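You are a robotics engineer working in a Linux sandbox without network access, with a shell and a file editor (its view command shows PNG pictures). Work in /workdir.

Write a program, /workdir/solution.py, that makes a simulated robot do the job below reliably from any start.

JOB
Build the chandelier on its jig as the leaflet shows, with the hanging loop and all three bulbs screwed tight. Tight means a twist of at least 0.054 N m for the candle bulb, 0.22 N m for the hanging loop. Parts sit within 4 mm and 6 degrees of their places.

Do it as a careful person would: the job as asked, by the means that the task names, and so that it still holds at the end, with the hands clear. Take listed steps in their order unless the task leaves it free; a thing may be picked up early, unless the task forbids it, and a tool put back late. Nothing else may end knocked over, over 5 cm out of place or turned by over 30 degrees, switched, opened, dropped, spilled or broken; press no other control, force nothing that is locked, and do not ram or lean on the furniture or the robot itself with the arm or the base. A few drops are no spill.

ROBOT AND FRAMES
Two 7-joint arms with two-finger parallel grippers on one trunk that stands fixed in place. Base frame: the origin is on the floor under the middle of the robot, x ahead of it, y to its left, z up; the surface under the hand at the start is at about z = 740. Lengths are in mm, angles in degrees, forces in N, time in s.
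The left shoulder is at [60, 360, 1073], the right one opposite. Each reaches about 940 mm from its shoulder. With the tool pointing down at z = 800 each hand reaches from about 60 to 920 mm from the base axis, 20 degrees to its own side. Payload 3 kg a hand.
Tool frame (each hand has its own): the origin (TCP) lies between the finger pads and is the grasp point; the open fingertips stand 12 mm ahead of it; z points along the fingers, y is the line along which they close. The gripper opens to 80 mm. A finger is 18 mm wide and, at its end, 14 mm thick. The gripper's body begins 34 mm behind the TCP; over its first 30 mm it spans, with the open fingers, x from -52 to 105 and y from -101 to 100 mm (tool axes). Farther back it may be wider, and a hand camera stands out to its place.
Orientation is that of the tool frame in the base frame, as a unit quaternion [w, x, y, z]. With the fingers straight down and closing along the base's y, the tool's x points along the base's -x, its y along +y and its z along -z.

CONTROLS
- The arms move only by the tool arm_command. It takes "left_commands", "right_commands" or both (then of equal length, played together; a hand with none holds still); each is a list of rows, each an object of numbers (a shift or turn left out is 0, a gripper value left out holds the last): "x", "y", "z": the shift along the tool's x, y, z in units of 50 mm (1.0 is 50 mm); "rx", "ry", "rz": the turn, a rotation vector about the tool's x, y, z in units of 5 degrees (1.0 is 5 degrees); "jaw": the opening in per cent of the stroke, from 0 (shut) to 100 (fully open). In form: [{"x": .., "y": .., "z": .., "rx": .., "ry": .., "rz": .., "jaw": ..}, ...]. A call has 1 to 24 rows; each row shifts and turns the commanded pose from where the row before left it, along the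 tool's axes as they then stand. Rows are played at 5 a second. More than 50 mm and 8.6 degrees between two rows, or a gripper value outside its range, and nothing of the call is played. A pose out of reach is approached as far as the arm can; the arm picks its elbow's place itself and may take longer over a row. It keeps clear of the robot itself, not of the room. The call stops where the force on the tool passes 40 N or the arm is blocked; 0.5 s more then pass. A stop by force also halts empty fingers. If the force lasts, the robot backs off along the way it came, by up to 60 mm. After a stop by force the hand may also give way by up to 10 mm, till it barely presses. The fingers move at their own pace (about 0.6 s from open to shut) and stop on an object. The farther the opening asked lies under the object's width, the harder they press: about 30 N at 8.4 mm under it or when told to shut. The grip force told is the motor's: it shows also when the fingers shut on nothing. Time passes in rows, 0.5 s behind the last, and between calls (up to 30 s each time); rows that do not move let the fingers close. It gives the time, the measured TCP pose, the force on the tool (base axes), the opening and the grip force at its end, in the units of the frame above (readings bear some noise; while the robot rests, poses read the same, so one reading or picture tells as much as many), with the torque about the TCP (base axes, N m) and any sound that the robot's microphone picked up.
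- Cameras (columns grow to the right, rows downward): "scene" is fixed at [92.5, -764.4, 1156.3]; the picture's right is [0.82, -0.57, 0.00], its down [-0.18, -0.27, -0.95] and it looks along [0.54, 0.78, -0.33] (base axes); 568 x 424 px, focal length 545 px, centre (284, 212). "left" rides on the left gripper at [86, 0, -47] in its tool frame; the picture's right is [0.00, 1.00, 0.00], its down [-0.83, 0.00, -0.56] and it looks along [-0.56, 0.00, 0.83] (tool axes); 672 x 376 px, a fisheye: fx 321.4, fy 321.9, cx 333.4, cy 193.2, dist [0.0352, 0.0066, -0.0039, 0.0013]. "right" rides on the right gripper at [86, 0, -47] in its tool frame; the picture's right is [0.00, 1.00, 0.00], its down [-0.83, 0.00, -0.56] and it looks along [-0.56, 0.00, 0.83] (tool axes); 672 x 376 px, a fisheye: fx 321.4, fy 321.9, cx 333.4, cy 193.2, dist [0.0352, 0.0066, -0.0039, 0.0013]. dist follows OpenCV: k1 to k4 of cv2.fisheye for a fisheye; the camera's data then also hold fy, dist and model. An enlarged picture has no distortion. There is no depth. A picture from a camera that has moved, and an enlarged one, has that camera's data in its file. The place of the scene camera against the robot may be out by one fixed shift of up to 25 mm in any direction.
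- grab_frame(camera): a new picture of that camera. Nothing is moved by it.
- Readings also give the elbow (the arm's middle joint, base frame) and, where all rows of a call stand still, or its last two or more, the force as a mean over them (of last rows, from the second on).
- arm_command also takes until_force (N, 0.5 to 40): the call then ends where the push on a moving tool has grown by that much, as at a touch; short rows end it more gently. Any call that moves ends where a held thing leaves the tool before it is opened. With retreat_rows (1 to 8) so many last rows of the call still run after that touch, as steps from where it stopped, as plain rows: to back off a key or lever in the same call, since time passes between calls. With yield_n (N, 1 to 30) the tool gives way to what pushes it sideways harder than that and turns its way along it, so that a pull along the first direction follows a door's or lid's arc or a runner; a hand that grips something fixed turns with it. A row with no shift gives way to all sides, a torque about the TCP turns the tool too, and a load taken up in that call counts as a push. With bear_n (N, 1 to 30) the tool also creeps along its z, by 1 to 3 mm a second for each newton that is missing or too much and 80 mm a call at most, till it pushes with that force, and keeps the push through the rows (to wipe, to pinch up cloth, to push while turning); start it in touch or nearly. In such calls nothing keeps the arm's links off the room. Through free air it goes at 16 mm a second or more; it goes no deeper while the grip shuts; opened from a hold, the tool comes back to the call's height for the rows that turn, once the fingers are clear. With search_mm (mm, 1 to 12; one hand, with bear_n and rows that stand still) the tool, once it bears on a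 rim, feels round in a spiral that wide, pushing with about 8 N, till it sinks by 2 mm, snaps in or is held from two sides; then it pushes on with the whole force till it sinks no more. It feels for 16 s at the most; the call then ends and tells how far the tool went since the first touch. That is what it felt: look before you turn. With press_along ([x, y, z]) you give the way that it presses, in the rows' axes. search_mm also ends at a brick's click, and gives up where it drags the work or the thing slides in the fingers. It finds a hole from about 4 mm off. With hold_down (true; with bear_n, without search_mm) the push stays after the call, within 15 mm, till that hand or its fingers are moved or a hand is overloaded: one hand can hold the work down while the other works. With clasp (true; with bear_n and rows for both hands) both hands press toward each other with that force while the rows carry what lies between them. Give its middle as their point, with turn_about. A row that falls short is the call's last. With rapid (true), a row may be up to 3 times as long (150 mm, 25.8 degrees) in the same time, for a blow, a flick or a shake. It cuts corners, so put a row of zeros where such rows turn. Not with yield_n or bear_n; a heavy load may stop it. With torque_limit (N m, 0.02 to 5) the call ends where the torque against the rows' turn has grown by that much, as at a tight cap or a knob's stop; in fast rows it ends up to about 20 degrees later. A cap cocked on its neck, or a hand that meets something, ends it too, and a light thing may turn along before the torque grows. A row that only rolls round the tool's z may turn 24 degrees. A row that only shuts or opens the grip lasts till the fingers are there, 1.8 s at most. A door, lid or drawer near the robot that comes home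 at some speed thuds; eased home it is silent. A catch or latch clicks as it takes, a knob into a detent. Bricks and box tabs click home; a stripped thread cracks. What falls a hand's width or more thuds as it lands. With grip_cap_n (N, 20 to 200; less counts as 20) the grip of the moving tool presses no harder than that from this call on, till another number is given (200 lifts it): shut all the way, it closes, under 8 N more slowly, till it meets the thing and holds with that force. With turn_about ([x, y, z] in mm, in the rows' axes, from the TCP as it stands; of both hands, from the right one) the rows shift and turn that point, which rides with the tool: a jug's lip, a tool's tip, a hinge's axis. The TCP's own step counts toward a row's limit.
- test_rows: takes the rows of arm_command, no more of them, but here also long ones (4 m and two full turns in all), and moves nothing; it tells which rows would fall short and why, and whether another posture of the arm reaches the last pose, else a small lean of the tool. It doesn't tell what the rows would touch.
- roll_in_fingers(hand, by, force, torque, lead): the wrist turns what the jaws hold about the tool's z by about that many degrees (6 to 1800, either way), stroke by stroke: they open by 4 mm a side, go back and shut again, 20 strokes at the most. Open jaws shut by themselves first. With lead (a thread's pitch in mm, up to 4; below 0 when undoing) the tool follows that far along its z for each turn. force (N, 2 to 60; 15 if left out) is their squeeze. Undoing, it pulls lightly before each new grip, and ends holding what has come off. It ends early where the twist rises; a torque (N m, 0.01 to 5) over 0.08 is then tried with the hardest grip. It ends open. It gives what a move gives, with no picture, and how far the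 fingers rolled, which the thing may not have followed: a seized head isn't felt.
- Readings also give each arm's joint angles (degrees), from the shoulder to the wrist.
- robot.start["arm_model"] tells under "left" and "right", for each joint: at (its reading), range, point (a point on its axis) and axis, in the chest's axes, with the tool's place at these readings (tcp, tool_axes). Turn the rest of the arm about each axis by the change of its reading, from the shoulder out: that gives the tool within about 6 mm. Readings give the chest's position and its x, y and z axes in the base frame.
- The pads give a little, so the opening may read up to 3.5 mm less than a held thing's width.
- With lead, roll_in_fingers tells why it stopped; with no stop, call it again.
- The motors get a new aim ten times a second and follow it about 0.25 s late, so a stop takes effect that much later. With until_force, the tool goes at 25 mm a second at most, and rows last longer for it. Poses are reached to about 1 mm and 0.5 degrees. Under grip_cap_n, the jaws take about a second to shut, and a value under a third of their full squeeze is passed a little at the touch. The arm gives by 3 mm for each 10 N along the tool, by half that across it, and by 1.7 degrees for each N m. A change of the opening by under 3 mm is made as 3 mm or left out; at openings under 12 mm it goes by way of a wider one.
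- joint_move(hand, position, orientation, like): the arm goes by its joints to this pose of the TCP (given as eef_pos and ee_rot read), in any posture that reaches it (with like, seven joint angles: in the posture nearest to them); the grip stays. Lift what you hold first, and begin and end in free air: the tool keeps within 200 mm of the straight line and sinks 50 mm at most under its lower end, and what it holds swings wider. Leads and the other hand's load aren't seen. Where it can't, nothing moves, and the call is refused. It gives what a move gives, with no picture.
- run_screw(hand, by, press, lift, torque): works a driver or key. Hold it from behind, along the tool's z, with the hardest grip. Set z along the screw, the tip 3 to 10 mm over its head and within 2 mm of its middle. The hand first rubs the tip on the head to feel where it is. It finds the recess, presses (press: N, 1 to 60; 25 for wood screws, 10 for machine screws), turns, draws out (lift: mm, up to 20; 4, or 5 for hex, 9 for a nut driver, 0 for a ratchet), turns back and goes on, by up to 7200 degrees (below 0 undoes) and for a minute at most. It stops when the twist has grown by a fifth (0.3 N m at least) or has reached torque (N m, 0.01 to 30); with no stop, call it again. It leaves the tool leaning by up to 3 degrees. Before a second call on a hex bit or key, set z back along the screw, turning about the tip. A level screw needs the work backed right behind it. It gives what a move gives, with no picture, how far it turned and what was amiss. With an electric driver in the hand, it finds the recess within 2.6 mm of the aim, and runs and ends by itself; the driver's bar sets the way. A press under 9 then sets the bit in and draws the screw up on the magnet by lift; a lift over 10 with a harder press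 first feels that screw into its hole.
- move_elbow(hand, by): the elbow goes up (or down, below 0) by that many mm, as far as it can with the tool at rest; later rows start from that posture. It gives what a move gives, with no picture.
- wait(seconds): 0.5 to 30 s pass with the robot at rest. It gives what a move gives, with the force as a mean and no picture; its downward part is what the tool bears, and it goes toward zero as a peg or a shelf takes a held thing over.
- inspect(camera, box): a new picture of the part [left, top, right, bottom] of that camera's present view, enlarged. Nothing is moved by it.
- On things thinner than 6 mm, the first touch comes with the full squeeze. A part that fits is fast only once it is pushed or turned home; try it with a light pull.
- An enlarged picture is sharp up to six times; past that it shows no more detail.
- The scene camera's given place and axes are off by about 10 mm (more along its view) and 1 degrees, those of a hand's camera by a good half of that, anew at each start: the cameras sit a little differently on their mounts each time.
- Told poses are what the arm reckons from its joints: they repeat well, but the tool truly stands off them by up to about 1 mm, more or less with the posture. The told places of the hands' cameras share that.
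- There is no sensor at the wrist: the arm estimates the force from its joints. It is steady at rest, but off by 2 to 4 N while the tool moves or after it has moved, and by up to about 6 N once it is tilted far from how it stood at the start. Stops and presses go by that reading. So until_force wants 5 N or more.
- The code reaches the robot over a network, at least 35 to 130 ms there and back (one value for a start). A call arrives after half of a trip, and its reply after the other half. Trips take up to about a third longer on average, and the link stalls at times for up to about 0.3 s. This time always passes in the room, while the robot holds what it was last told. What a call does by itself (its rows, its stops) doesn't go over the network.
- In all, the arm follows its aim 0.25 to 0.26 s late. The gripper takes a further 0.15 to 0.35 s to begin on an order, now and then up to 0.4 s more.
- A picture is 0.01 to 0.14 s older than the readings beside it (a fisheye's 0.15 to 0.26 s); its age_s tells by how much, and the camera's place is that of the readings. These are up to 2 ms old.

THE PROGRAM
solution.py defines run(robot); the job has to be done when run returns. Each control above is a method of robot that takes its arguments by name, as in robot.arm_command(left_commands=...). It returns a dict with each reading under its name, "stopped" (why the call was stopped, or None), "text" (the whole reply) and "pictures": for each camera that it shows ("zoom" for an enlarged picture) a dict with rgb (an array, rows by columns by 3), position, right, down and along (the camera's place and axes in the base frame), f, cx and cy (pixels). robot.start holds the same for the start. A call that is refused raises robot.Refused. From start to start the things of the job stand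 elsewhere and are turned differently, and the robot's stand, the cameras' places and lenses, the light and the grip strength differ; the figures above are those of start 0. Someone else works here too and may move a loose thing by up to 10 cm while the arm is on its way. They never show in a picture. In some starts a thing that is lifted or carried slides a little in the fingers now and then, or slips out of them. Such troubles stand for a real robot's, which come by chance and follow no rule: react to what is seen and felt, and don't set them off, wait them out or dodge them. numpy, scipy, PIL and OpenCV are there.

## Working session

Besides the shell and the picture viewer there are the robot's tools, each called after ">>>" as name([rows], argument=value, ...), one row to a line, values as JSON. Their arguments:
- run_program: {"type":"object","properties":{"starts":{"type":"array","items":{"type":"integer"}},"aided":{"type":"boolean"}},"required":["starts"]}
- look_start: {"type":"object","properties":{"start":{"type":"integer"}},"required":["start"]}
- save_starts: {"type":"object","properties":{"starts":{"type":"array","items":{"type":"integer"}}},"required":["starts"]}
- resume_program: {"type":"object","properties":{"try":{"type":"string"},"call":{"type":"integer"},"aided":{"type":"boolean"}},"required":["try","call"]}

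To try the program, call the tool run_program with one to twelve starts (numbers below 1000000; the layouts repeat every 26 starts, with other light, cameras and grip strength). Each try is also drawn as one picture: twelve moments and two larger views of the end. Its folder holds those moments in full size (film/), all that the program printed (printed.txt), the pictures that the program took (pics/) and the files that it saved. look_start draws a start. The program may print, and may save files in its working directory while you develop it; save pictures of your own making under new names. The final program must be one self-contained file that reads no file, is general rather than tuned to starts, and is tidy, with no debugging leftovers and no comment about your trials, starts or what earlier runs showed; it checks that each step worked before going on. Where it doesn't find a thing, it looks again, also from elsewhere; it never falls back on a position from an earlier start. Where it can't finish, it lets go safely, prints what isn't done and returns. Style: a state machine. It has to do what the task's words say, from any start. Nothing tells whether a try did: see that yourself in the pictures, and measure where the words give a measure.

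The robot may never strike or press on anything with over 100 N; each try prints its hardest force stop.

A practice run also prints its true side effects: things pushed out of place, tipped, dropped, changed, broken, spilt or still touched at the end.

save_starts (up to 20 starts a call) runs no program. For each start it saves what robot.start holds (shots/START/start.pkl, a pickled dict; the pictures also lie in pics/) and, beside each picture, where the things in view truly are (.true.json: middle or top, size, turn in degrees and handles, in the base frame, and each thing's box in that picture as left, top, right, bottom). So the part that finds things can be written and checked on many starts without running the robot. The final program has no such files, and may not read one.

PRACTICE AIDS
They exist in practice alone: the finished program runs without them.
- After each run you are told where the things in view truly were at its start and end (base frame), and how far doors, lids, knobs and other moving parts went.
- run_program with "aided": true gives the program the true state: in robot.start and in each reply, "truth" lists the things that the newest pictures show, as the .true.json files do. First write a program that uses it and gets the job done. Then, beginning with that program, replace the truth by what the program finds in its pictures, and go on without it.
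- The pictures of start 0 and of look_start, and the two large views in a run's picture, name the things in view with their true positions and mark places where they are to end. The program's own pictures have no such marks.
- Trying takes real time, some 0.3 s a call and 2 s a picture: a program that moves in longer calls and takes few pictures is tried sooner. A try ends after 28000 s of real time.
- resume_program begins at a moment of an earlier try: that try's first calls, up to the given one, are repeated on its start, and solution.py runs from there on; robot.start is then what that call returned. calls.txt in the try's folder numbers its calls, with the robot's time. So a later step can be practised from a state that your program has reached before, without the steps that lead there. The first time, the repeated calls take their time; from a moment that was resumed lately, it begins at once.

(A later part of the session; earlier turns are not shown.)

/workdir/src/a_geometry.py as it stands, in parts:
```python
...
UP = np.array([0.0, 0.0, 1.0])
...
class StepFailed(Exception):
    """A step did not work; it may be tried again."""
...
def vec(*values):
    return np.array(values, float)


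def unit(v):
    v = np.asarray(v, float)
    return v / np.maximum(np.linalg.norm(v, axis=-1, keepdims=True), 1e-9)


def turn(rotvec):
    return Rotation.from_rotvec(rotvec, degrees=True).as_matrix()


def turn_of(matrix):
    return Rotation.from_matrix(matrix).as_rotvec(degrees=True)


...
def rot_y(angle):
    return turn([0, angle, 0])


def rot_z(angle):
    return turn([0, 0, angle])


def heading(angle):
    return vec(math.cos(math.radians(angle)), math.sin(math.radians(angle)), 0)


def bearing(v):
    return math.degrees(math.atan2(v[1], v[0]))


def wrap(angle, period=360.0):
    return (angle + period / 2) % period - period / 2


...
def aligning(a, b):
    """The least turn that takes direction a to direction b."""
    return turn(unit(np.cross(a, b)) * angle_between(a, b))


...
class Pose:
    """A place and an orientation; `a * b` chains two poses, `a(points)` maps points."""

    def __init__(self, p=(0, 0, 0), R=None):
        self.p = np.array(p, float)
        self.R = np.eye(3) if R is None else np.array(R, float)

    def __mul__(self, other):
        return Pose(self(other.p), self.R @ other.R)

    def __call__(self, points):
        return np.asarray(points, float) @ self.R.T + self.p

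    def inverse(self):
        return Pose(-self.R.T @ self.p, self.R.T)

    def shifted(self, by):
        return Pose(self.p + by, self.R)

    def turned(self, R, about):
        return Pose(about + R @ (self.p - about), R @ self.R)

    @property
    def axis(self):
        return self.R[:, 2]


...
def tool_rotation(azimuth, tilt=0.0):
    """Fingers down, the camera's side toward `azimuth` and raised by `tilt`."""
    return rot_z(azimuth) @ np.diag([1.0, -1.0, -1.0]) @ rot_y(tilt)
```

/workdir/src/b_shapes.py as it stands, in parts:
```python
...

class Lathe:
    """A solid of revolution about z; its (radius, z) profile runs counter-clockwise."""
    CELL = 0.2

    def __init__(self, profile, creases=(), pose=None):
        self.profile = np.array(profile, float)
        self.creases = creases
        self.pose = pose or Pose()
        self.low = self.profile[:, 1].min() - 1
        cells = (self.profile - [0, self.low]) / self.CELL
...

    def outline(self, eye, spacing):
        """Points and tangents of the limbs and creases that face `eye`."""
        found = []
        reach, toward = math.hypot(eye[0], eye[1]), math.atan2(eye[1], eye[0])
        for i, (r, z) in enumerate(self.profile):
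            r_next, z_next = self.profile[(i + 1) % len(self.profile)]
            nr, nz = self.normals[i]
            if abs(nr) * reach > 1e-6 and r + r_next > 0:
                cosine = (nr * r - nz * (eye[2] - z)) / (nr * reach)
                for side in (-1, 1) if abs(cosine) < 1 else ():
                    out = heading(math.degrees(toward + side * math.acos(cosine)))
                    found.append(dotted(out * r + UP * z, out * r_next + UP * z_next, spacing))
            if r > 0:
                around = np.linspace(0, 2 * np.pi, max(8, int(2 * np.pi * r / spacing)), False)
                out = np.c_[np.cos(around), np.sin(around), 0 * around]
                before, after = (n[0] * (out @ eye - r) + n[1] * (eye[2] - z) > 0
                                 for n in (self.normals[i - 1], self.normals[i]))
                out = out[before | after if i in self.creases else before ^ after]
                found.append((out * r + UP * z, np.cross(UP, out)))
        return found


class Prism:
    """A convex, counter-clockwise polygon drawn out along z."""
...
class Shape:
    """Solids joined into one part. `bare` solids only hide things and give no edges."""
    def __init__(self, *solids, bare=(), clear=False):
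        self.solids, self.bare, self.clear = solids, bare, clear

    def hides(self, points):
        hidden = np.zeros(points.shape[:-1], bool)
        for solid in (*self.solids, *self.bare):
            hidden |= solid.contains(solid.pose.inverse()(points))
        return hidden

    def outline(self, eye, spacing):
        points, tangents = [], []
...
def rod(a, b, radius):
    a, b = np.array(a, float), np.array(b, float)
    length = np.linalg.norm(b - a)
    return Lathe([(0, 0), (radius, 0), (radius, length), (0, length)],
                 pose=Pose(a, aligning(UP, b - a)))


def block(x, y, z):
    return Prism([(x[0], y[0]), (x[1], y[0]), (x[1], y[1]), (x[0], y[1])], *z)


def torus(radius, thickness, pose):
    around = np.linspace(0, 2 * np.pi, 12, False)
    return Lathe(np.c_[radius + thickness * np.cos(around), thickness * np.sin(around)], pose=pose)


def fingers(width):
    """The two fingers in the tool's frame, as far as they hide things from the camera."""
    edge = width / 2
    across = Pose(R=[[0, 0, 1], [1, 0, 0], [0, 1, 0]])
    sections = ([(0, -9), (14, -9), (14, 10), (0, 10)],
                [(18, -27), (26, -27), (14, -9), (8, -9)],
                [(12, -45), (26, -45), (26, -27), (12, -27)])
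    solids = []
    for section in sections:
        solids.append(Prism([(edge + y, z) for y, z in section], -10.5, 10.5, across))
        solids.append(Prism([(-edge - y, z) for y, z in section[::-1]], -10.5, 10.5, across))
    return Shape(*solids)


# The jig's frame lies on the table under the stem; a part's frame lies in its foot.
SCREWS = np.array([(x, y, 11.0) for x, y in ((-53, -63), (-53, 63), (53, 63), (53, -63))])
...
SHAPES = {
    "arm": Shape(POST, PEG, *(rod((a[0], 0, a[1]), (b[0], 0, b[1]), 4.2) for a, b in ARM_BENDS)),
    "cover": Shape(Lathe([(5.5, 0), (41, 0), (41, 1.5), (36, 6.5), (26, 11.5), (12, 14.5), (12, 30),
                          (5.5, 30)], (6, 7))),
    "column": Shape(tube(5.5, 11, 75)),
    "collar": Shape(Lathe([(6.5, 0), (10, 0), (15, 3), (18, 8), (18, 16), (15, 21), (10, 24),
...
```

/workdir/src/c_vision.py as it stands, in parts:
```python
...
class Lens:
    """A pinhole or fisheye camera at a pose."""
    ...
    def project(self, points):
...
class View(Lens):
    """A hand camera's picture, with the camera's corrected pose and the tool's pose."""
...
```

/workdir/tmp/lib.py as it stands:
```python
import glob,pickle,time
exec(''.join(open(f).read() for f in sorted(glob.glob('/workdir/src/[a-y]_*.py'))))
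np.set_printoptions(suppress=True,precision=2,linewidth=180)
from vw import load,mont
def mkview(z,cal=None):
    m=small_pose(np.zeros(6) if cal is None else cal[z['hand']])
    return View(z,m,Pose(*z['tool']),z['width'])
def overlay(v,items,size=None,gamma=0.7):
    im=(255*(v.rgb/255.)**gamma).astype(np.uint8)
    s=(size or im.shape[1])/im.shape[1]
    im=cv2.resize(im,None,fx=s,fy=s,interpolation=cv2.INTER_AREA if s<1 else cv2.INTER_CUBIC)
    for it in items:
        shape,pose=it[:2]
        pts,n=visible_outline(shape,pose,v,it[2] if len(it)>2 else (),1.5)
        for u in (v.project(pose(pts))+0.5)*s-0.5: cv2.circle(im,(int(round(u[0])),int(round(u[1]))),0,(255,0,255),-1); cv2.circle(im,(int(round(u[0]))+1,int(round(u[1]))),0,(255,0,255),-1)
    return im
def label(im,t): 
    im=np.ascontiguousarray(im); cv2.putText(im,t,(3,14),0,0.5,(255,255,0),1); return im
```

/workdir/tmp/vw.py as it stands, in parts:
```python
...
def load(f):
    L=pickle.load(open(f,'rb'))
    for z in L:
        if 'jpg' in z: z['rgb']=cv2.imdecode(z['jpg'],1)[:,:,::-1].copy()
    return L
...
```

```bash
cd /workdir; ls runs/004_start0 runs/004_start0/pics runs/005_start0 runs/005_start0/pics runs/006_start0/pics | head -120; cat tmp/m.py; cat tmp/stats.py
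```

```text
runs/004_start0:
calls.txt
film
film.png
pics
printed.txt
solution.py

runs/004_start0/pics:
000_left.json
000_left.png
000_right.json
000_right.png
000_scene.json
000_scene.png
002_left.json
002_left.png
003_zoom.json
004_zoom.json

runs/005_start0:
arms_front.pkl
arms_front.png
arms_side.pkl
arms_side.png
arms_top.pkl
arms_top.png
bulb_top.pkl
bulb_top.png
calls.txt
collar_top.pkl
collar_top.png
cover_top.pkl
cover_top.png
cup_top.pkl
cup_top.png
film
film.png
hub_side.pkl
hub_side.png
hub_top.pkl
hub_top.png
leafa0.png
leafa1.png
leafa2.png
leafa3.png
leafa4.png
leafa5.png
leafa6.png
leafa7.png
leafa8.png
leafb0.png
leafb1.png
leafb2.png
leafb3.png
loop_top.pkl
loop_top.png
pics
printed.txt
shade_top.pkl
shade_top.png
sleeve_top.pkl
sleeve_top.png
solution.py
strip_top.pkl
strip_top.png

runs/005_start0/pics:
000_left.json
000_left.png
000_right.json
000_right.png
000_scene.json
000_scene.png
002_zoom.json
003_zoom.json
004_zoom.json
005_zoom.json
006_zoom.json
007_zoom.json
008_zoom.json
009_zoom.json
010_zoom.json
012_left.json
012_left.png
013_zoom.json
014_zoom.json
015_zoom.json
016_zoom.json
019_zoom.json
021_zoom.json
025_zoom.json
029_right.json
029_right.png
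030_zoom.json
031_zoom.json
033_right.json
033_right.png
034_zoom.json
035_zoom.json
036_zoom.json
037_zoom.json
038_zoom.json
041_right.json
041_right.png
042_zoom.json
043_zoom.json
044_zoom.json

runs/006_start0/pics:
000_left.json
000_left.png
000_right.json
000_right.png
000_scene.json
000_scene.png
006_zoom.json
007_zoom.json
009_zoom.json
010_zoom.json
import sys,cv2,numpy as np
out,cols,sz=sys.argv[1],int(sys.argv[2]),int(sys.argv[3])
ims=[cv2.imread(f) for f in sys.argv[4:]]
ims=[cv2.resize(i,(sz,int(sz*i.shape[0]/i.shape[1])),interpolation=cv2.INTER_AREA) for i in ims]
h=max(i.shape[0] for i in ims); w=sz
rows=(len(ims)+cols-1)//cols
M=np.zeros((rows*h,cols*w,3),np.uint8)
for k,i in enumerate(ims): M[k//cols*h:k//cols*h+i.shape[0],k%cols*w:k%cols*w+i.shape[1]]=i
cv2.imwrite(out,M)
import json,pickle,numpy as np,collections
D=collections.defaultdict(list)
for i in range(26):
    t=json.load(open(f'shots/{i}/pics/000_scene.true.json'))['things']
    s=pickle.load(open(f'shots/{i}/start.pkl','rb'))
    names=collections.Counter(x['name'] for x in t)
    arms=[x for x in t if x['name']=='chandelier arm']
    print(i,len(t),[ (a['centre'],a['yaw']) for a in arms][1:2], s['pictures']['left']['f'],s['pictures']['right']['f'],s['pictures']['left']['rgb'].shape, {k for k in names if k in('hanging loop','hub')}, set(x['foot_top_z'][0] for x in t), s['chest position'])
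    c=np.array(arms[1]['centre'])
    for x in t: D[x['name']].append(x['centre']+[x['tilt']]+x['size']+list(np.array(x['centre'])-c)[:2])
np.set_printoptions(suppress=True,linewidth=200)
for k,v in D.items():
    v=np.array(v); print(k,len(v),v.min(0),v.max(0))
```

```bash
cd /workdir; python3 tmp/m.py tmp/a.png 2 600 runs/005_start0/hub_top.png runs/005_start0/hub_side.png runs/005_start0/strip_top.png runs/005_start0/loop_top.png; python3 tmp/m.py tmp/b.png 4 400 runs/005_start0/leafa?.png
```

```text
(no output)
```

View /workdir/tmp/a.png

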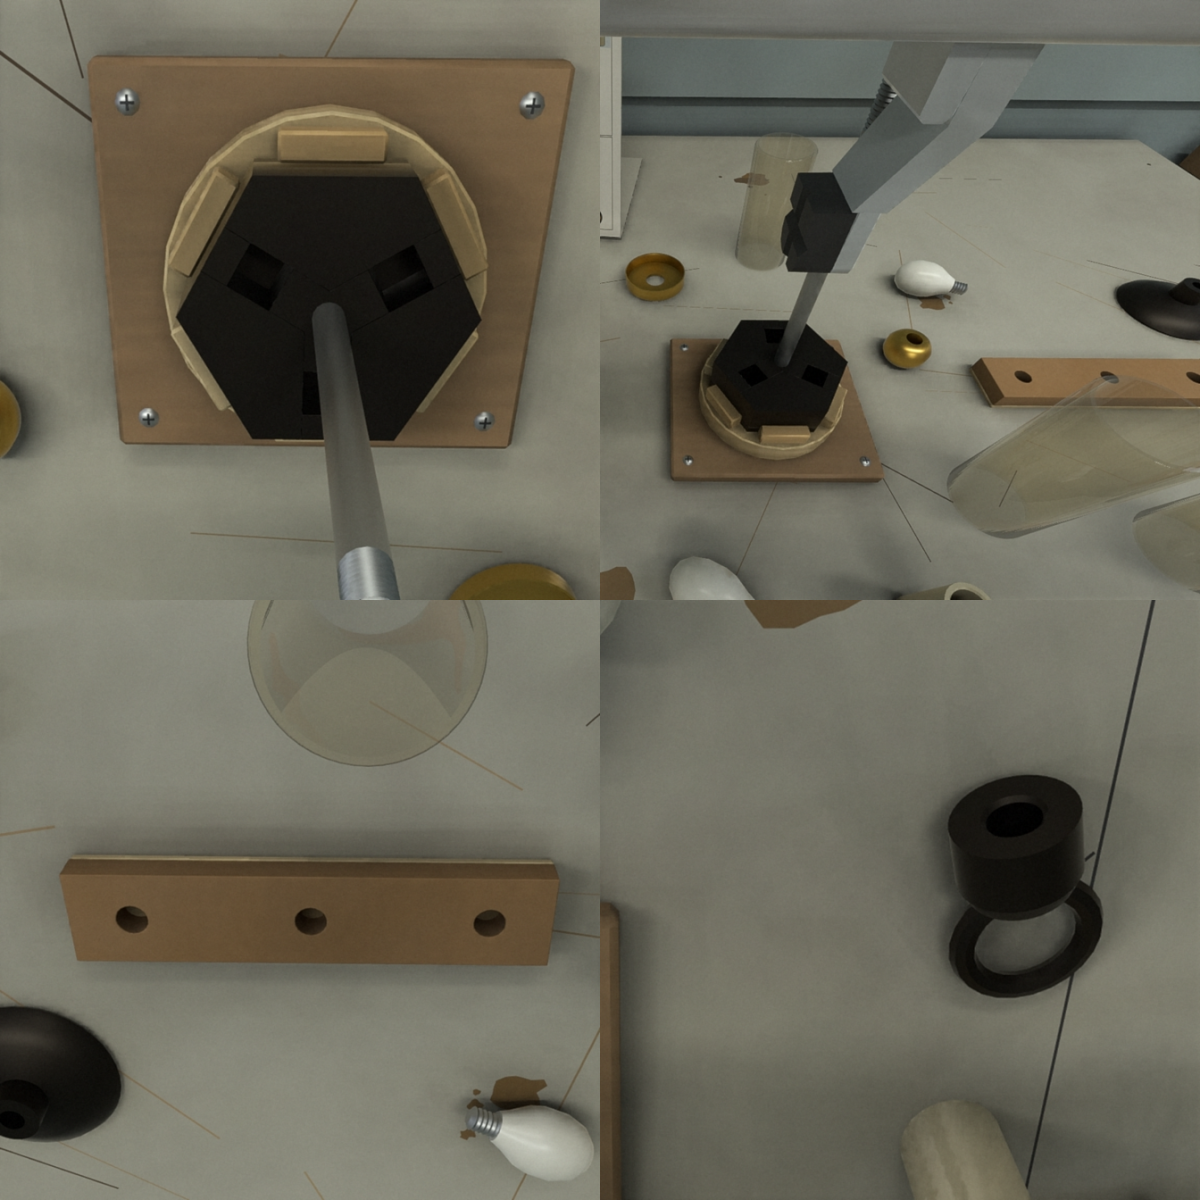

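View /workdir/tmp/b.png

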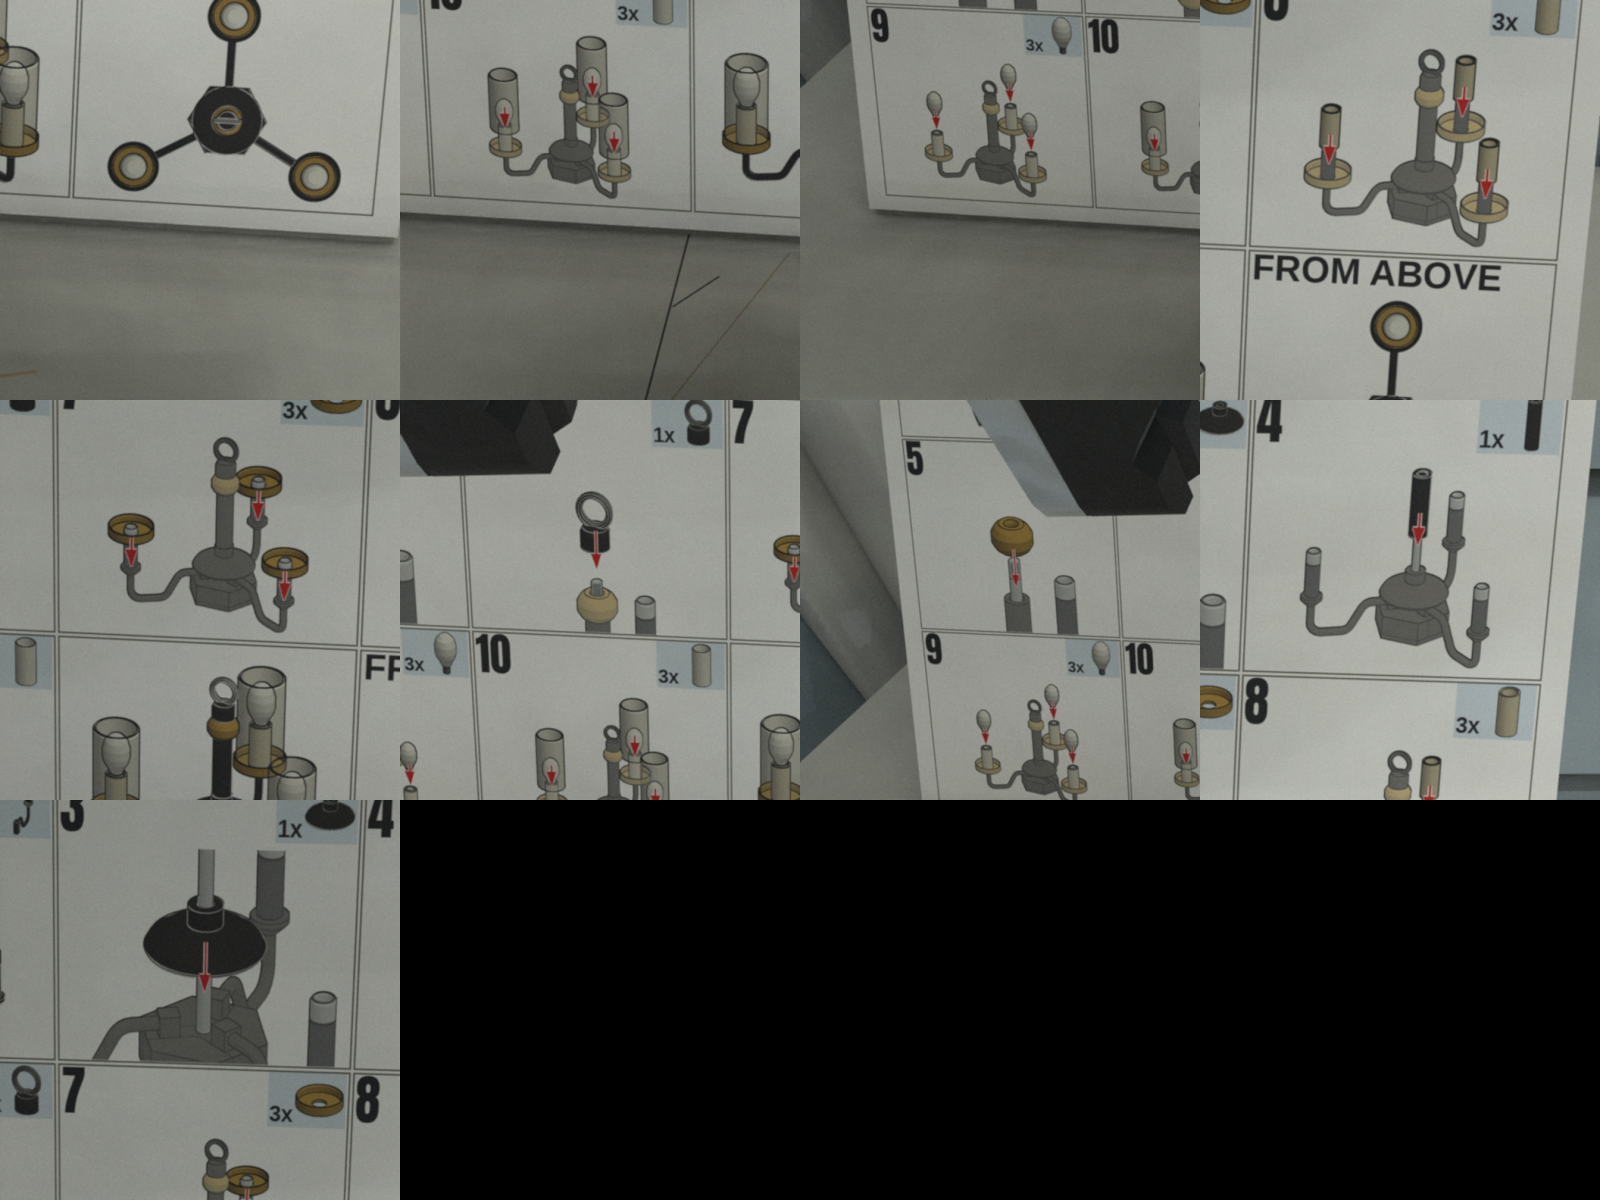

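```bash
cd /workdir; python3 tmp/m.py tmp/a.png 3 520 runs/005_start0/arms_top.png runs/005_start0/arms_side.png runs/005_start0/arms_front.png
cat > tmp/ik1.py <<'E'
from lib import *
def across(v,axis): return unit(v-(v*axis).sum(-1,keepdims=True)*axis)
def posture(sh,side,p,R):
    z=R[...,2]; fl=p-207*z; back=across(sh-fl,z)
    for _ in range(5):
        w=fl+88*back; span=np.linalg.norm(w-sh,axis=-1,keepdims=True); u=(w-sh)/span
        al=(326.6**2-392.8**2+span**2)/(2*span); n=across(UP,u)
        e=sh+al*u+np.sqrt(np.maximum(326.6**2-al**2,0))*n
        f=unit(w-e); fore=0.978*f-0.21*across(n,f); back=-across(fore,z)
    j6=np.degrees(np.arccos((fore*z).sum(-1)))
    j7=side*np.degrees(np.arctan2((back*R[...,1]).sum(-1),(back*R[...,0]).sum(-1)))
    return span,j6,j7,e
for f in ('008_start0','008_start10'):
  last=None
  for z in load('../runs/%s/log.pkl'%f):
    s=1 if z['hand']=='left' else -1
    p,R=z['tool']
    if last is not None and np.allclose(p,last,atol=1): continue
    last=p
    sp,j6,j7,e=posture(vec(60,360*s,1073),s,p,R)
    print(z['hand'][0],p.round(),'az %4.0f tilt %3.0f'%(bearing(R[:,0]),np.degrees(np.arcsin(R[2,0]))),np.array(z['joints']).round(),'span %.0f j6 %.0f j7 %.0f'%(sp[0],j6,j7))
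E
cd tmp; python3 ik1.py | head -48
```

```text
l [ 394.  420. 1056.] az  180 tilt  25 [ -4. -20.  -4. 139.  -4.  85.  -6.] span 404 j6 85 j7 -7
l [ 394.  199. 1055.] az -180 tilt  25 [  8. -16.  12. 135.  11.  84.  16.] span 423 j6 83 j7 18
l [ 394.   -0. 1055.] az -180 tilt  25 [ 18.   3.  24. 116.  15.  81.  36.] span 513 j6 81 j7 36
l [ 558.   50. 1046.] az -180 tilt  25 [13. 23. 18. 90.  6. 90. 30.] span 612 j6 90 j7 26
l [ 526.    8. 1042.] az -130 tilt  15 [ 18.   9.  16. 112.  15.  62.  76.] span 532 j6 63 j7 74
l [ 560.   78. 1046.] az   90 tilt  20 [ 13.  13.  24. 105. -22.  76. -45.] span 558 j6 75 j7 -49
l [ 511.   50. 1043.] az    0 tilt  35 [  12.   -7.   23.  139.  -44.   25. -107.] span 406 j6 26 j7 -104
l [ 544.   49. 1063.] az   -0 tilt  10 [  16.    1.   18.  121.   -8.   50. -142.] span 494 j6 50 j7 -142
l [ 683.    0. 1054.] az   -0 tilt  20 [  19.   23.   15.   95.  -23.   47. -135.] span 595 j6 46 j7 -139
l [ 682.  200. 1054.] az    0 tilt  20 [   2.    9.   14.  116.  -12.   36. -157.] span 513 j6 36 j7 -159
l [ 682.  420. 1054.] az    0 tilt  20 [ -12.    6.    7.  120.    3.   34. -188.] span 494 j6 34 j7 171
r [ 394. -420. 1056.] az  180 tilt  25 [  1. -20.  -8. 139.  -6.  85.  -4.] span 403 j6 85 j7 -7
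r [ 393. -200. 1057.] az -180 tilt  25 [ 13. -16.   7. 135.  10.  84.  16.] span 423 j6 84 j7 18
r [ 394.    0. 1055.] az  180 tilt  25 [ 22.   3.  19. 116.  15.  81.  36.] span 513 j6 81 j7 36
r [ 558.   50. 1046.] az -180 tilt  25 [23. 34. 16. 74.  6. 94. 38.] span 661 j6 95 j7 33
r [ 525.   92. 1042.] az  130 tilt  15 [30. 19. 12. 99. 13. 62. 86.] span 583 j6 63 j7 83
r [ 561.   22. 1045.] az  -90 tilt  20 [ 23.  26.  23.  88. -24.  84. -39.] span 619 j6 82 j7 -44
r [ 511.   50. 1042.] az   -0 tilt  35 [ 17.   5.  29. 125. -50.  36. -97.] span 473 j6 34 j7 -98
r [ 544.   50. 1064.] az    0 tilt  10 [  12.   13.   32.  106.  -16.   56. -129.] span 553 j6 55 j7 -134
r [ 705.    0. 1054.] az    0 tilt  34 [  13.   24.   20.   99.  -44.   35. -119.] span 579 j6 31 j7 -125
r [ 706. -200. 1053.] az   -0 tilt  34 [  -6.   11.   20.  120.  -32.   20. -140.] span 495 j6 18 j7 -145
r [ 706. -420. 1053.] az   -0 tilt  34 [ -30.    8.   25.  126.    0.   13. -186.] span 472 j6 13 j7 166Traceback (most recent call last):
  File "/workdir/tmp/ik1.py", line 15, in <module>
    for z in load('../runs/%s/log.pkl'%f):
             ~~~~^^^^^^^^^^^^^^^^^^^^^^^^
  File "/workdir/tmp/vw.py", line 7, in load
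    L=pickle.load(open(f,'rb'))
                  ~~~~^^^^^^^^
FileNotFoundError: [Errno 2] No such file or directory: '../runs/008_start10/log.pkl'
```

View /workdir/tmp/a.png

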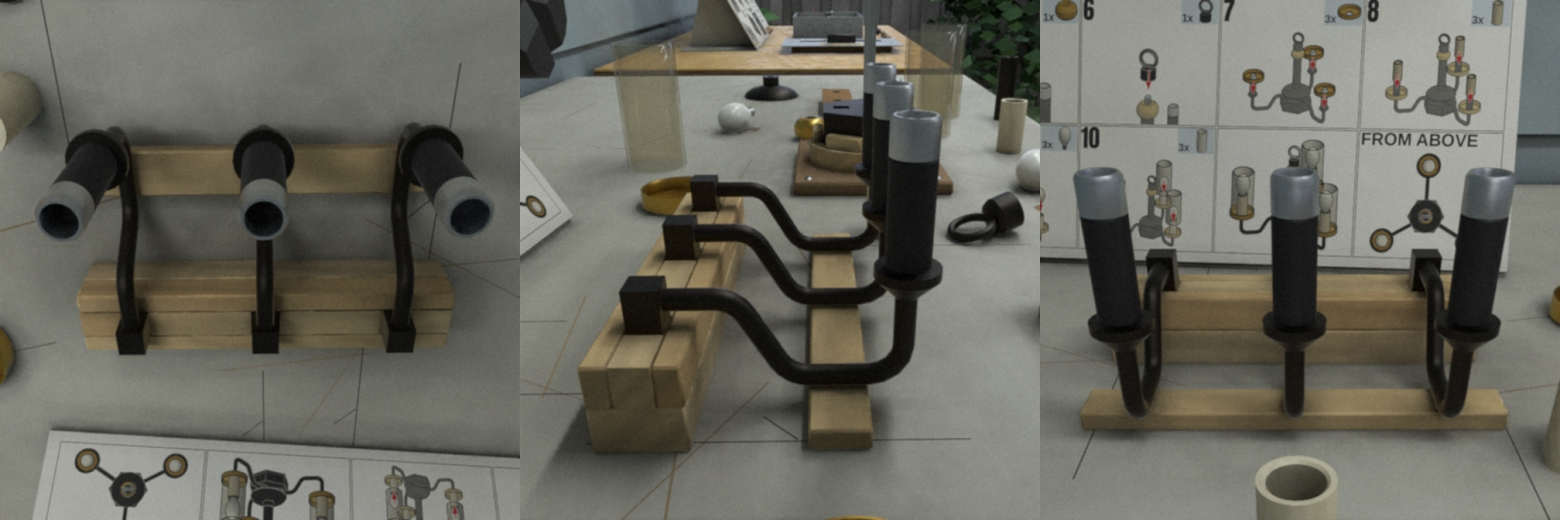

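```bash
cd /workdir; python3 - <<'E'
import re
s=open('src/a_geometry.py').read()
s=s.replace('''def turn(rotvec):''','''def across(v, axis):
    """The direction of what is left of v at right angles to the unit vector `axis`."""
    return unit(v - (v * axis).sum(-1, keepdims=True) * axis)


def turn(rotvec):''')
s=s.replace('''    @property
    def axis(self):''','''    def toward(self, other, share):
        return Pose(self.p + share * (other.p - self.p),
                    turn(share * turn_of(other.R @ self.R.T)) @ self.R)

    @property
    def axis(self):''')
open('src/a_geometry.py','w').write(s)

s=open('src/b_shapes.py').read()
s=s.replace('''class Lathe:
''','''def rim(polygon, spacing):
    """Points all round a polygon, its corners among them."""
    return np.concatenate([np.linspace(a, b, math.ceil(np.linalg.norm(b - a) / spacing), False)
                           for a, b in zip(polygon, np.roll(polygon, -1, 0))])


def circle(count):
    around = np.linspace(0, 2 * np.pi, count, False)
    return np.c_[np.cos(around), np.sin(around), 0 * around]


class Lathe:
''')
s=s.replace('''    def outline(self, eye, spacing):
        """Points and tangents of the limbs''','''    def surface(self, spacing):
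        return np.concatenate([r * circle(math.ceil(2 * np.pi * r / spacing) + 1) + UP * z
                               for r, z in rim(self.profile, spacing)])

    def outline(self, eye, spacing):
        """Points and tangents of the limbs''')
s=s.replace('''                around = np.linspace(0, 2 * np.pi, max(8, int(2 * np.pi * r / spacing)), False)
                out = np.c_[np.cos(around), np.sin(around), 0 * around]
''','''                out = circle(max(8, int(2 * np.pi * r / spacing)))
''')
s=s.replace('''    def outline(self, eye, spacing):
        found = []
        facing''','''    def surface(self, spacing):
        edge = rim(self.polygon, spacing)
        lines = [np.arange(low, high, spacing) for low, high in zip(edge.min(0), edge.max(0))]
        face = np.stack(np.meshgrid(*lines), -1).reshape(-1, 2)
        face = face[(face @ self.normals.T < self.offsets - 1).all(1)]
        levels = np.linspace(self.low, self.high, math.ceil((self.high - self.low) / spacing) + 1)
        layers = [(edge, z) for z in levels] + [(face, self.low), (face, self.high)]
        return np.concatenate([np.c_[flat, np.full(len(flat), z)] for flat, z in layers])

    def outline(self, eye, spacing):
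        found = []
        facing''')
s=s.replace('''        self.solids, self.bare, self.clear = solids, bare, clear
''','''        self.solids, self.bare, self.clear = solids, bare, clear
        self.surfaces = {}

    def surface(self, spacing):
        if spacing not in self.surfaces:
            self.surfaces[spacing] = np.concatenate([solid.pose(solid.surface(spacing))
                                                     for solid in (*self.solids, *self.bare)])
        return self.surfaces[spacing]
''')
s=s.replace('''    around = np.linspace(0, 2 * np.pi, 12, False)
    return Lathe(np.c_[radius + thickness * np.cos(around), thickness * np.sin(around)], pose=pose)''','''    return Lathe(thickness * circle(12)[:, :2] + [radius, 0], pose=pose)''')
s=s.replace('''    across = Pose(R=[[0, 0, 1], [1, 0, 0], [0, 1, 0]])''','''    sideways = Pose(R=[[0, 0, 1], [1, 0, 0], [0, 1, 0]])''').replace('10.5, across))','10.5, sideways))')
s=s.replace('''    """The two fingers in the tool's frame, as far as they hide things from the camera."""''','''    """The two fingers in the tool's frame."""''')
s=s.replace('''# The jig's frame lies''','''GRIPPER = Shape(
    Prism([(-34, -21), (-34, 21), (-50, 30), (-112, 33), (-112, -33), (-50, -30)], -103, 103,
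          Pose(R=[[0, 1, 0], [0, 0, 1], [1, 0, 0]])),
    block((-53, -30), (-19, 19), (-83, -41)),
    block((71, 109), (-15, 15), (-86, -43)),
    block((28, 80), (-13, 13), (-102, -68)),
    rod((0, 0, -110), (0, 0, -250), 47))

# The jig's frame lies''')
open('src/b_shapes.py','w').write(s)
E
cat > src/d_arm.py <<'E'
# ---------------------------------------------------------------------------------------------
# Arms
# ---------------------------------------------------------------------------------------------

UPPER_ARM, FOREARM, WRIST_OFFSET, HAND_LENGTH = 326.6, 392.8, 88.0, 207.0
FULL_SPAN, STROKE = 712.0, 80.0
ROLL_RANGE = (-203.0, 113.0)
CAMERA = Pose((86, 0, -47), rot_y(-34.15) @ rot_z(90))

Posture = namedtuple("Posture", "wrist elbow hinge span bend roll")


def stack(poses):
    return np.array([pose.p for pose in poses]), np.array([pose.R for pose in poses])


class Arm:
    """One arm with its gripper and its camera. Both arms share the latest readings."""

    def __init__(self, robot, name, readings):
        self.robot, self.name, self.readings = robot, name, readings
        self.side = 1 if name == "left" else -1
        chest = Pose(readings["chest position"], np.array(readings["chest axes"]).T)
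        self.shoulder = chest(readings["arm_model"][name]["point"][0])
        self.fisheye = readings["pictures"][name]
        self.mount = Pose()
        self.aim = self.pose

    def read(self, what):
        return np.array(self.readings[f"{self.name}_{what}"], float)

    @property
    def pose(self):
        w, x, y, z = self.read("ee_rot")
        return Pose(self.read("eef_pos"), Rotation.from_quat([x, y, z, w]).as_matrix())

    @property
    def width(self):
        return float(self.read("grip_width"))

    def posture(self, places, rotations):
        """How the arm stands, elbow up, for arrays of tool places and orientations."""
        along = rotations[:, :, 2]
        flange = places - HAND_LENGTH * along
        back = across(self.shoulder - flange, along)
        for _ in range(5):
            wrist = flange + WRIST_OFFSET * back
            span = np.linalg.norm(wrist - self.shoulder, axis=1, keepdims=True)
            out = (wrist - self.shoulder) / span
            upward = across(UP, out)
            foot = (UPPER_ARM ** 2 - FOREARM ** 2 + span ** 2) / (2 * span)
            rise = np.sqrt(np.maximum(UPPER_ARM ** 2 - foot ** 2, 0))
            elbow = self.shoulder + foot * out + rise * upward
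            line = unit(wrist - elbow)
            forearm = 0.978 * line - 0.21 * across(upward, line)
            back = -across(forearm, along)
        bend = np.degrees(np.arccos(np.clip((forearm * along).sum(1), -1, 1)))
        x, y = ((back * rotations[:, :, i]).sum(1) for i in (0, 1))
        roll = wrap(self.side * np.degrees(np.arctan2(y, x)) + 45) - 45
        return Posture(wrist, elbow, np.cross(back, along), span[:, 0], bend, roll)

    def strain(self, poses):
        """For each tool pose a cost that grows toward the joints' limits; infinite past them."""
        posture = self.posture(*stack(poses))
        slack = np.min([(FULL_SPAN - posture.span) / 25, (posture.span - 230) / 60,
                        (posture.bend - 10) / 20, (165 - posture.bend) / 20,
                        (posture.roll - ROLL_RANGE[0]) / 15, (ROLL_RANGE[1] - posture.roll) / 15], 0)
        return np.where(slack < 0, np.inf, 3 * np.exp(-np.abs(slack)) + posture.span / 1000)

    def call(self, control, **arguments):
        reply = getattr(self.robot, control)(**arguments)
        self.readings.update({key: value for key, value in reply.items() if key != "pictures"})
        return reply

    def rows(self, start, waypoints, shift=45.0, swing=8.0):
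        rows = []
        for goal in waypoints:
            size = max(np.linalg.norm(goal.p - start.p) / shift,
                       np.linalg.norm(turn_of(goal.R @ start.R.T)) / swing)
            count = max(1, math.ceil(size))
            steps = [start.toward(goal, i / count) for i in range(count + 1)]
            for before, after in zip(steps, steps[1:]):
                step = before.inverse() * after
                values = (*step.p / 50, *turn_of(step.R) / 5)
                rows.append(dict(zip(("x", "y", "z", "rx", "ry", "rz"), map(float, values))))
            start = goal
        return rows

    def play(self, rows, **options):
        """Plays rows; returns why they were stopped, if they were."""
        for first in range(0, len(rows), 24):
            commands = {f"{self.name}_commands": rows[first:first + 24]}
            stopped = self.call("arm_command", **commands, **options)["stopped"]
            if stopped:
                return stopped
        return None

    def reaches(self, waypoints):
        rows = self.rows(self.aim, waypoints, 1000.0, 40.0)
        if len(rows) > 24:
            rows = self.rows(self.aim, waypoints[::-math.ceil(len(rows) / 20)][::-1], 1000.0, 60.0)
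        reply = self.robot.test_rows(**{f"{self.name}_commands": rows})
        return "fall short" not in reply["text"]

    def feel(self, *waypoints, shift=45.0, swing=8.0, **options):
        """Moves through the waypoints; returns why the move was stopped, if it was."""
        stopped = self.play(self.rows(self.aim, waypoints, shift, swing), **options)
        strayed = np.linalg.norm(self.pose.p - waypoints[-1].p) > 3
        twisted = np.linalg.norm(turn_of(self.pose.R @ waypoints[-1].R.T)) > 2
        self.aim = self.pose if stopped or strayed or twisted else waypoints[-1]
        return stopped

    def move(self, *waypoints, **options):
        stopped = self.feel(*waypoints, **options)
        if stopped or np.linalg.norm(self.pose.p - waypoints[-1].p) > 6:
            raise StepFailed(f"the {self.name} arm did not get through: {stopped or 'out of reach'}")

    def jaw(self, width, **options):
        self.play([{"jaw": float(np.clip(100 * width / STROKE, 0, 100))}], **options)

    def view(self, data):
        return View(data, self.mount, self.pose, self.width)

    def frame(self):
        return self.view(self.call("grab_frame", camera=self.name)["pictures"][self.name])

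    def zoom(self, points, margin):
        """An enlarged picture of these points and of `margin` mm around them."""
        lens = Lens(self.fisheye, self.pose * CAMERA * self.mount)
        uv = lens.project(points)
        border = margin * lens.f / np.linalg.norm(np.mean(points, 0) - lens.pose.p)
        middle = (uv.min(0) + uv.max(0)) / 2
        half = np.maximum((uv.max(0) - uv.min(0)) / 2 + border, 30)
        low, high = np.maximum(middle - half, 0), np.minimum(middle + half, lens.size)
        if (high - low).min() < 20:
            raise StepFailed("the place is out of the camera's sight")
        box = [int(value) for value in (*low, *high)]
        return self.view(self.call("inspect", camera=self.name, box=box)["pictures"]["zoom"])
E
cat > src/e_room.py <<'E'
# ---------------------------------------------------------------------------------------------
# Keeping clear of things
# ---------------------------------------------------------------------------------------------

class Thing:
    """Something on the table or in a hand, with its shape and its last known pose."""

    def __init__(self, kind, pose, shape=None):
        self.kind, self.pose = kind, pose
        self.shape = shape or SHAPES[kind]

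    def surface(self, spacing):
        return self.pose(self.shape.surface(spacing))


def hand_surface(width, load=None):
    """Points on the gripper, and on what it holds, in the tool's frame."""
    clouds = [GRIPPER.surface(11), fingers(width).surface(5)]
    return np.concatenate(clouds + ([load.surface(6)] if load else []))


class Relief:
    """The height of what stands over each spot of the table, widened by several margins."""
    CELL, CORNER, SIZE = 2.0, vec(0, -1000), (650, 1000)
    MARGINS, COSTS = (2.5, 5, 9, 14, 22), (np.inf, 8, 4, 1.5, 0.5, 0)
    BALL = unit(np.vstack([circle(14), circle(12) - 0.6 * UP, circle(7) - 1.8 * UP, -UP]))

    def __init__(self, table, clouds):
        self.table = table
        self.height = np.zeros(self.SIZE, np.float32)
        for cloud in clouds:
            np.maximum.at(self.height, self.cells(cloud), cloud[:, 2])
        self.widened = {}

    def cells(self, points):
        index = ((points[..., :2] - self.CORNER) / self.CELL + 0.5).astype(int)
        return tuple(np.clip(index[..., i], 0, self.SIZE[i] - 1) for i in (0, 1))

    def over(self, points, margin):
        if margin not in self.widened:
            line = np.arange(-int(margin / self.CELL), int(margin / self.CELL) + 1) * self.CELL
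            disc = (np.hypot(*np.meshgrid(line, line)) <= margin + 0.5).astype(np.uint8)
            self.widened[margin] = cv2.dilate(self.height, disc) + 0.6 * margin
        return self.widened[margin][self.cells(points)]

    def swept(self, arm, poses, surface):
        """The hand's points and those of wrist and forearm, for each of the tool poses."""
        places, rotations = stack(poses)
        posture = arm.posture(places, rotations)
        balls = [posture.wrist + shift * posture.hinge for shift in (-55, 55)]
        balls += [posture.wrist + share * (posture.elbow - posture.wrist)
                  for share in (0, 0.15, 0.3, 0.45, 0.6, 0.8)]
        links = (np.stack(balls, 1)[:, :, None] + 68 * self.BALL).reshape(len(poses), -1, 3)
        hand = surface @ rotations.transpose(0, 2, 1) + places[:, None]
        return np.concatenate([hand, links], 1)

    def crowding(self, arm, poses, surface):
        """For each tool pose a cost that grows near things. Straight up from it is free, too."""
        costs = arm.strain(poses)
        able = np.flatnonzero(np.isfinite(costs))
        if len(able):
            points = self.swept(arm, [poses[i] for i in able], surface)
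            free = sum((self.over(points, margin) < points[..., 2]).all(1)
                       for margin in self.MARGINS)
            costs[able] += np.array(self.COSTS)[free]
            costs[able[points[..., 2].min(1) < self.table + 0.5]] = np.inf
        return costs

    def lifts(self, arm, poses, surface, margin):
        """How far each tool pose has to rise to pass over everything."""
        points = self.swept(arm, poses, surface)
        ground = np.maximum(self.over(points, margin), self.table + margin)
        return (ground - points[..., 2]).max(1)


def lean_and_azimuth(arm, pose, roll=None):
    """Splits a tool orientation; the azimuth is the one that the wrist's last joint can take."""
    lean = aligning(-UP, pose.axis)
    azimuth = bearing((lean.T @ pose.R)[:, 0])
    roll = arm.posture(*stack([pose])).roll[0] if roll is None else roll
    near = 180 + wrap(bearing(arm.shoulder - pose.p) - 180) + arm.side * roll
    return vec(*turn_of(lean), near + wrap(azimuth - near))


def upper_hull(values):
    """The lowest line over the values that rises once and then falls."""
    return np.minimum(np.maximum.accumulate(values), np.maximum.accumulate(values[::-1])[::-1])


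def routes(arm, goal, relief, surface):
    """Ways to the goal that rise, pass over all things and sink straight down; best first."""
    start = arm.aim
    first = np.r_[start.p, lean_and_azimuth(arm, start, arm.read("joint angles")[6])]
    last = np.r_[goal.p, lean_and_azimuth(arm, goal)]

    def drawn_in(state, by):
        inward = heading(bearing(arm.shoulder - state[:3]))
        return state + np.r_[by * inward, 0, 0, 0, 0]

    for margin in (22, 14, 9):
        for pull in (0, 60, 140, -100):
            stations = [first, drawn_in(first, pull), drawn_in(last, pull), last]
            states = [first]
            for a, b in zip(stations, stations[1:]):
                count = math.ceil(max(np.linalg.norm((b - a)[:2]) / 14, np.linalg.norm((b - a)[3:]) / 4))
                states += list(np.linspace(a, b, count + 1)[1:])
            poses = [Pose(s[:3], turn(s[3:6]) @ tool_rotation(s[6])) for s in states + [last]]
            lifts = np.maximum(relief.lifts(arm, poses, surface, margin), 0)
            heights = upper_hull(np.array([pose.p[2] for pose in poses]) + lifts)
            heights = ndimage.maximum_filter1d(heights, 3)
            poses = [Pose((*pose.p[:2], z), pose.R) for pose, z in zip(poses, heights)]
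            if np.isfinite(arm.strain(poses[1:])).all():
                yield [poses[0], *poses[:-1:2], poses[-1], poses[-1], goal]
E
cat > tmp/t2.py <<'E'
from lib import *
s=pickle.load(open('../shots/0/start.pkl','rb'))
a=Arm(None,'left',dict(s))
print(a.shoulder,(a.pose*CAMERA).p,(a.pose*CAMERA).R.T, [s['pictures']['left'][k] for k in ('position','right','down','along')])
t=time.time(); S=hand_surface(40); print(len(S),time.time()-t, GRIPPER.surface(11).min(0),GRIPPER.surface(11).max(0))
things=[Thing('shade',Pose((484,-97,740))),Thing('arm',Pose((570,260,748),rot_z(180)))]
t=time.time(); R=Relief(740,[x.surface(2) for x in things]); print(time.time()-t)
P=[Pose((484,-40,755),tool_rotation(az)) for az in range(0,360,10)]
t=time.time(); print(R.crowding(a,P,S),time.time()-t)
t=time.time(); print(R.crowding(a,P,S),time.time()-t)
t=time.time(); r=next(routes(a,Pose((484,-180,760),tool_rotation(0)),R,S)); print(len(r),time.time()-t,[x.p.round() for x in r][-8:])
E
cd tmp; python3 t2.py
```

```text
[  60.   359.9 1072.9] [ 492.99  244.07 1105.07] [[ 0.    1.   -0.  ]
 [ 0.83 -0.    0.56]
 [ 0.56 -0.   -0.83]] [array([ 492.5,  244.2, 1105.9]), array([0., 1., 0.]), array([ 0.83, -0.  ,  0.56]), array([ 0.56, -0.  , -0.83])]
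1924 0.002645254135131836 [ -53. -103. -112.] [109. 103.  30.]
0.0067598819732666016
[inf inf inf inf inf inf inf inf inf inf inf inf inf inf inf inf inf inf inf inf inf inf inf inf inf inf inf inf inf inf inf inf inf inf inf inf] 0.0432126522064209
[inf inf inf inf inf inf inf inf inf inf inf inf inf inf inf inf inf inf inf inf inf inf inf inf inf inf inf inf inf inf inf inf inf inf inf inf] 0.0066585540771484375
27 0.00713038444519043 [array([503., -95., 893.]), array([ 499., -114.,  893.]), array([ 495., -133.,  893.]), array([ 490., -152.,  893.]), array([ 486., -171.,  893.]), array([ 484., -180.,  893.]), array([ 484., -180.,  893.]), array([ 484., -180.,  760.])]
```

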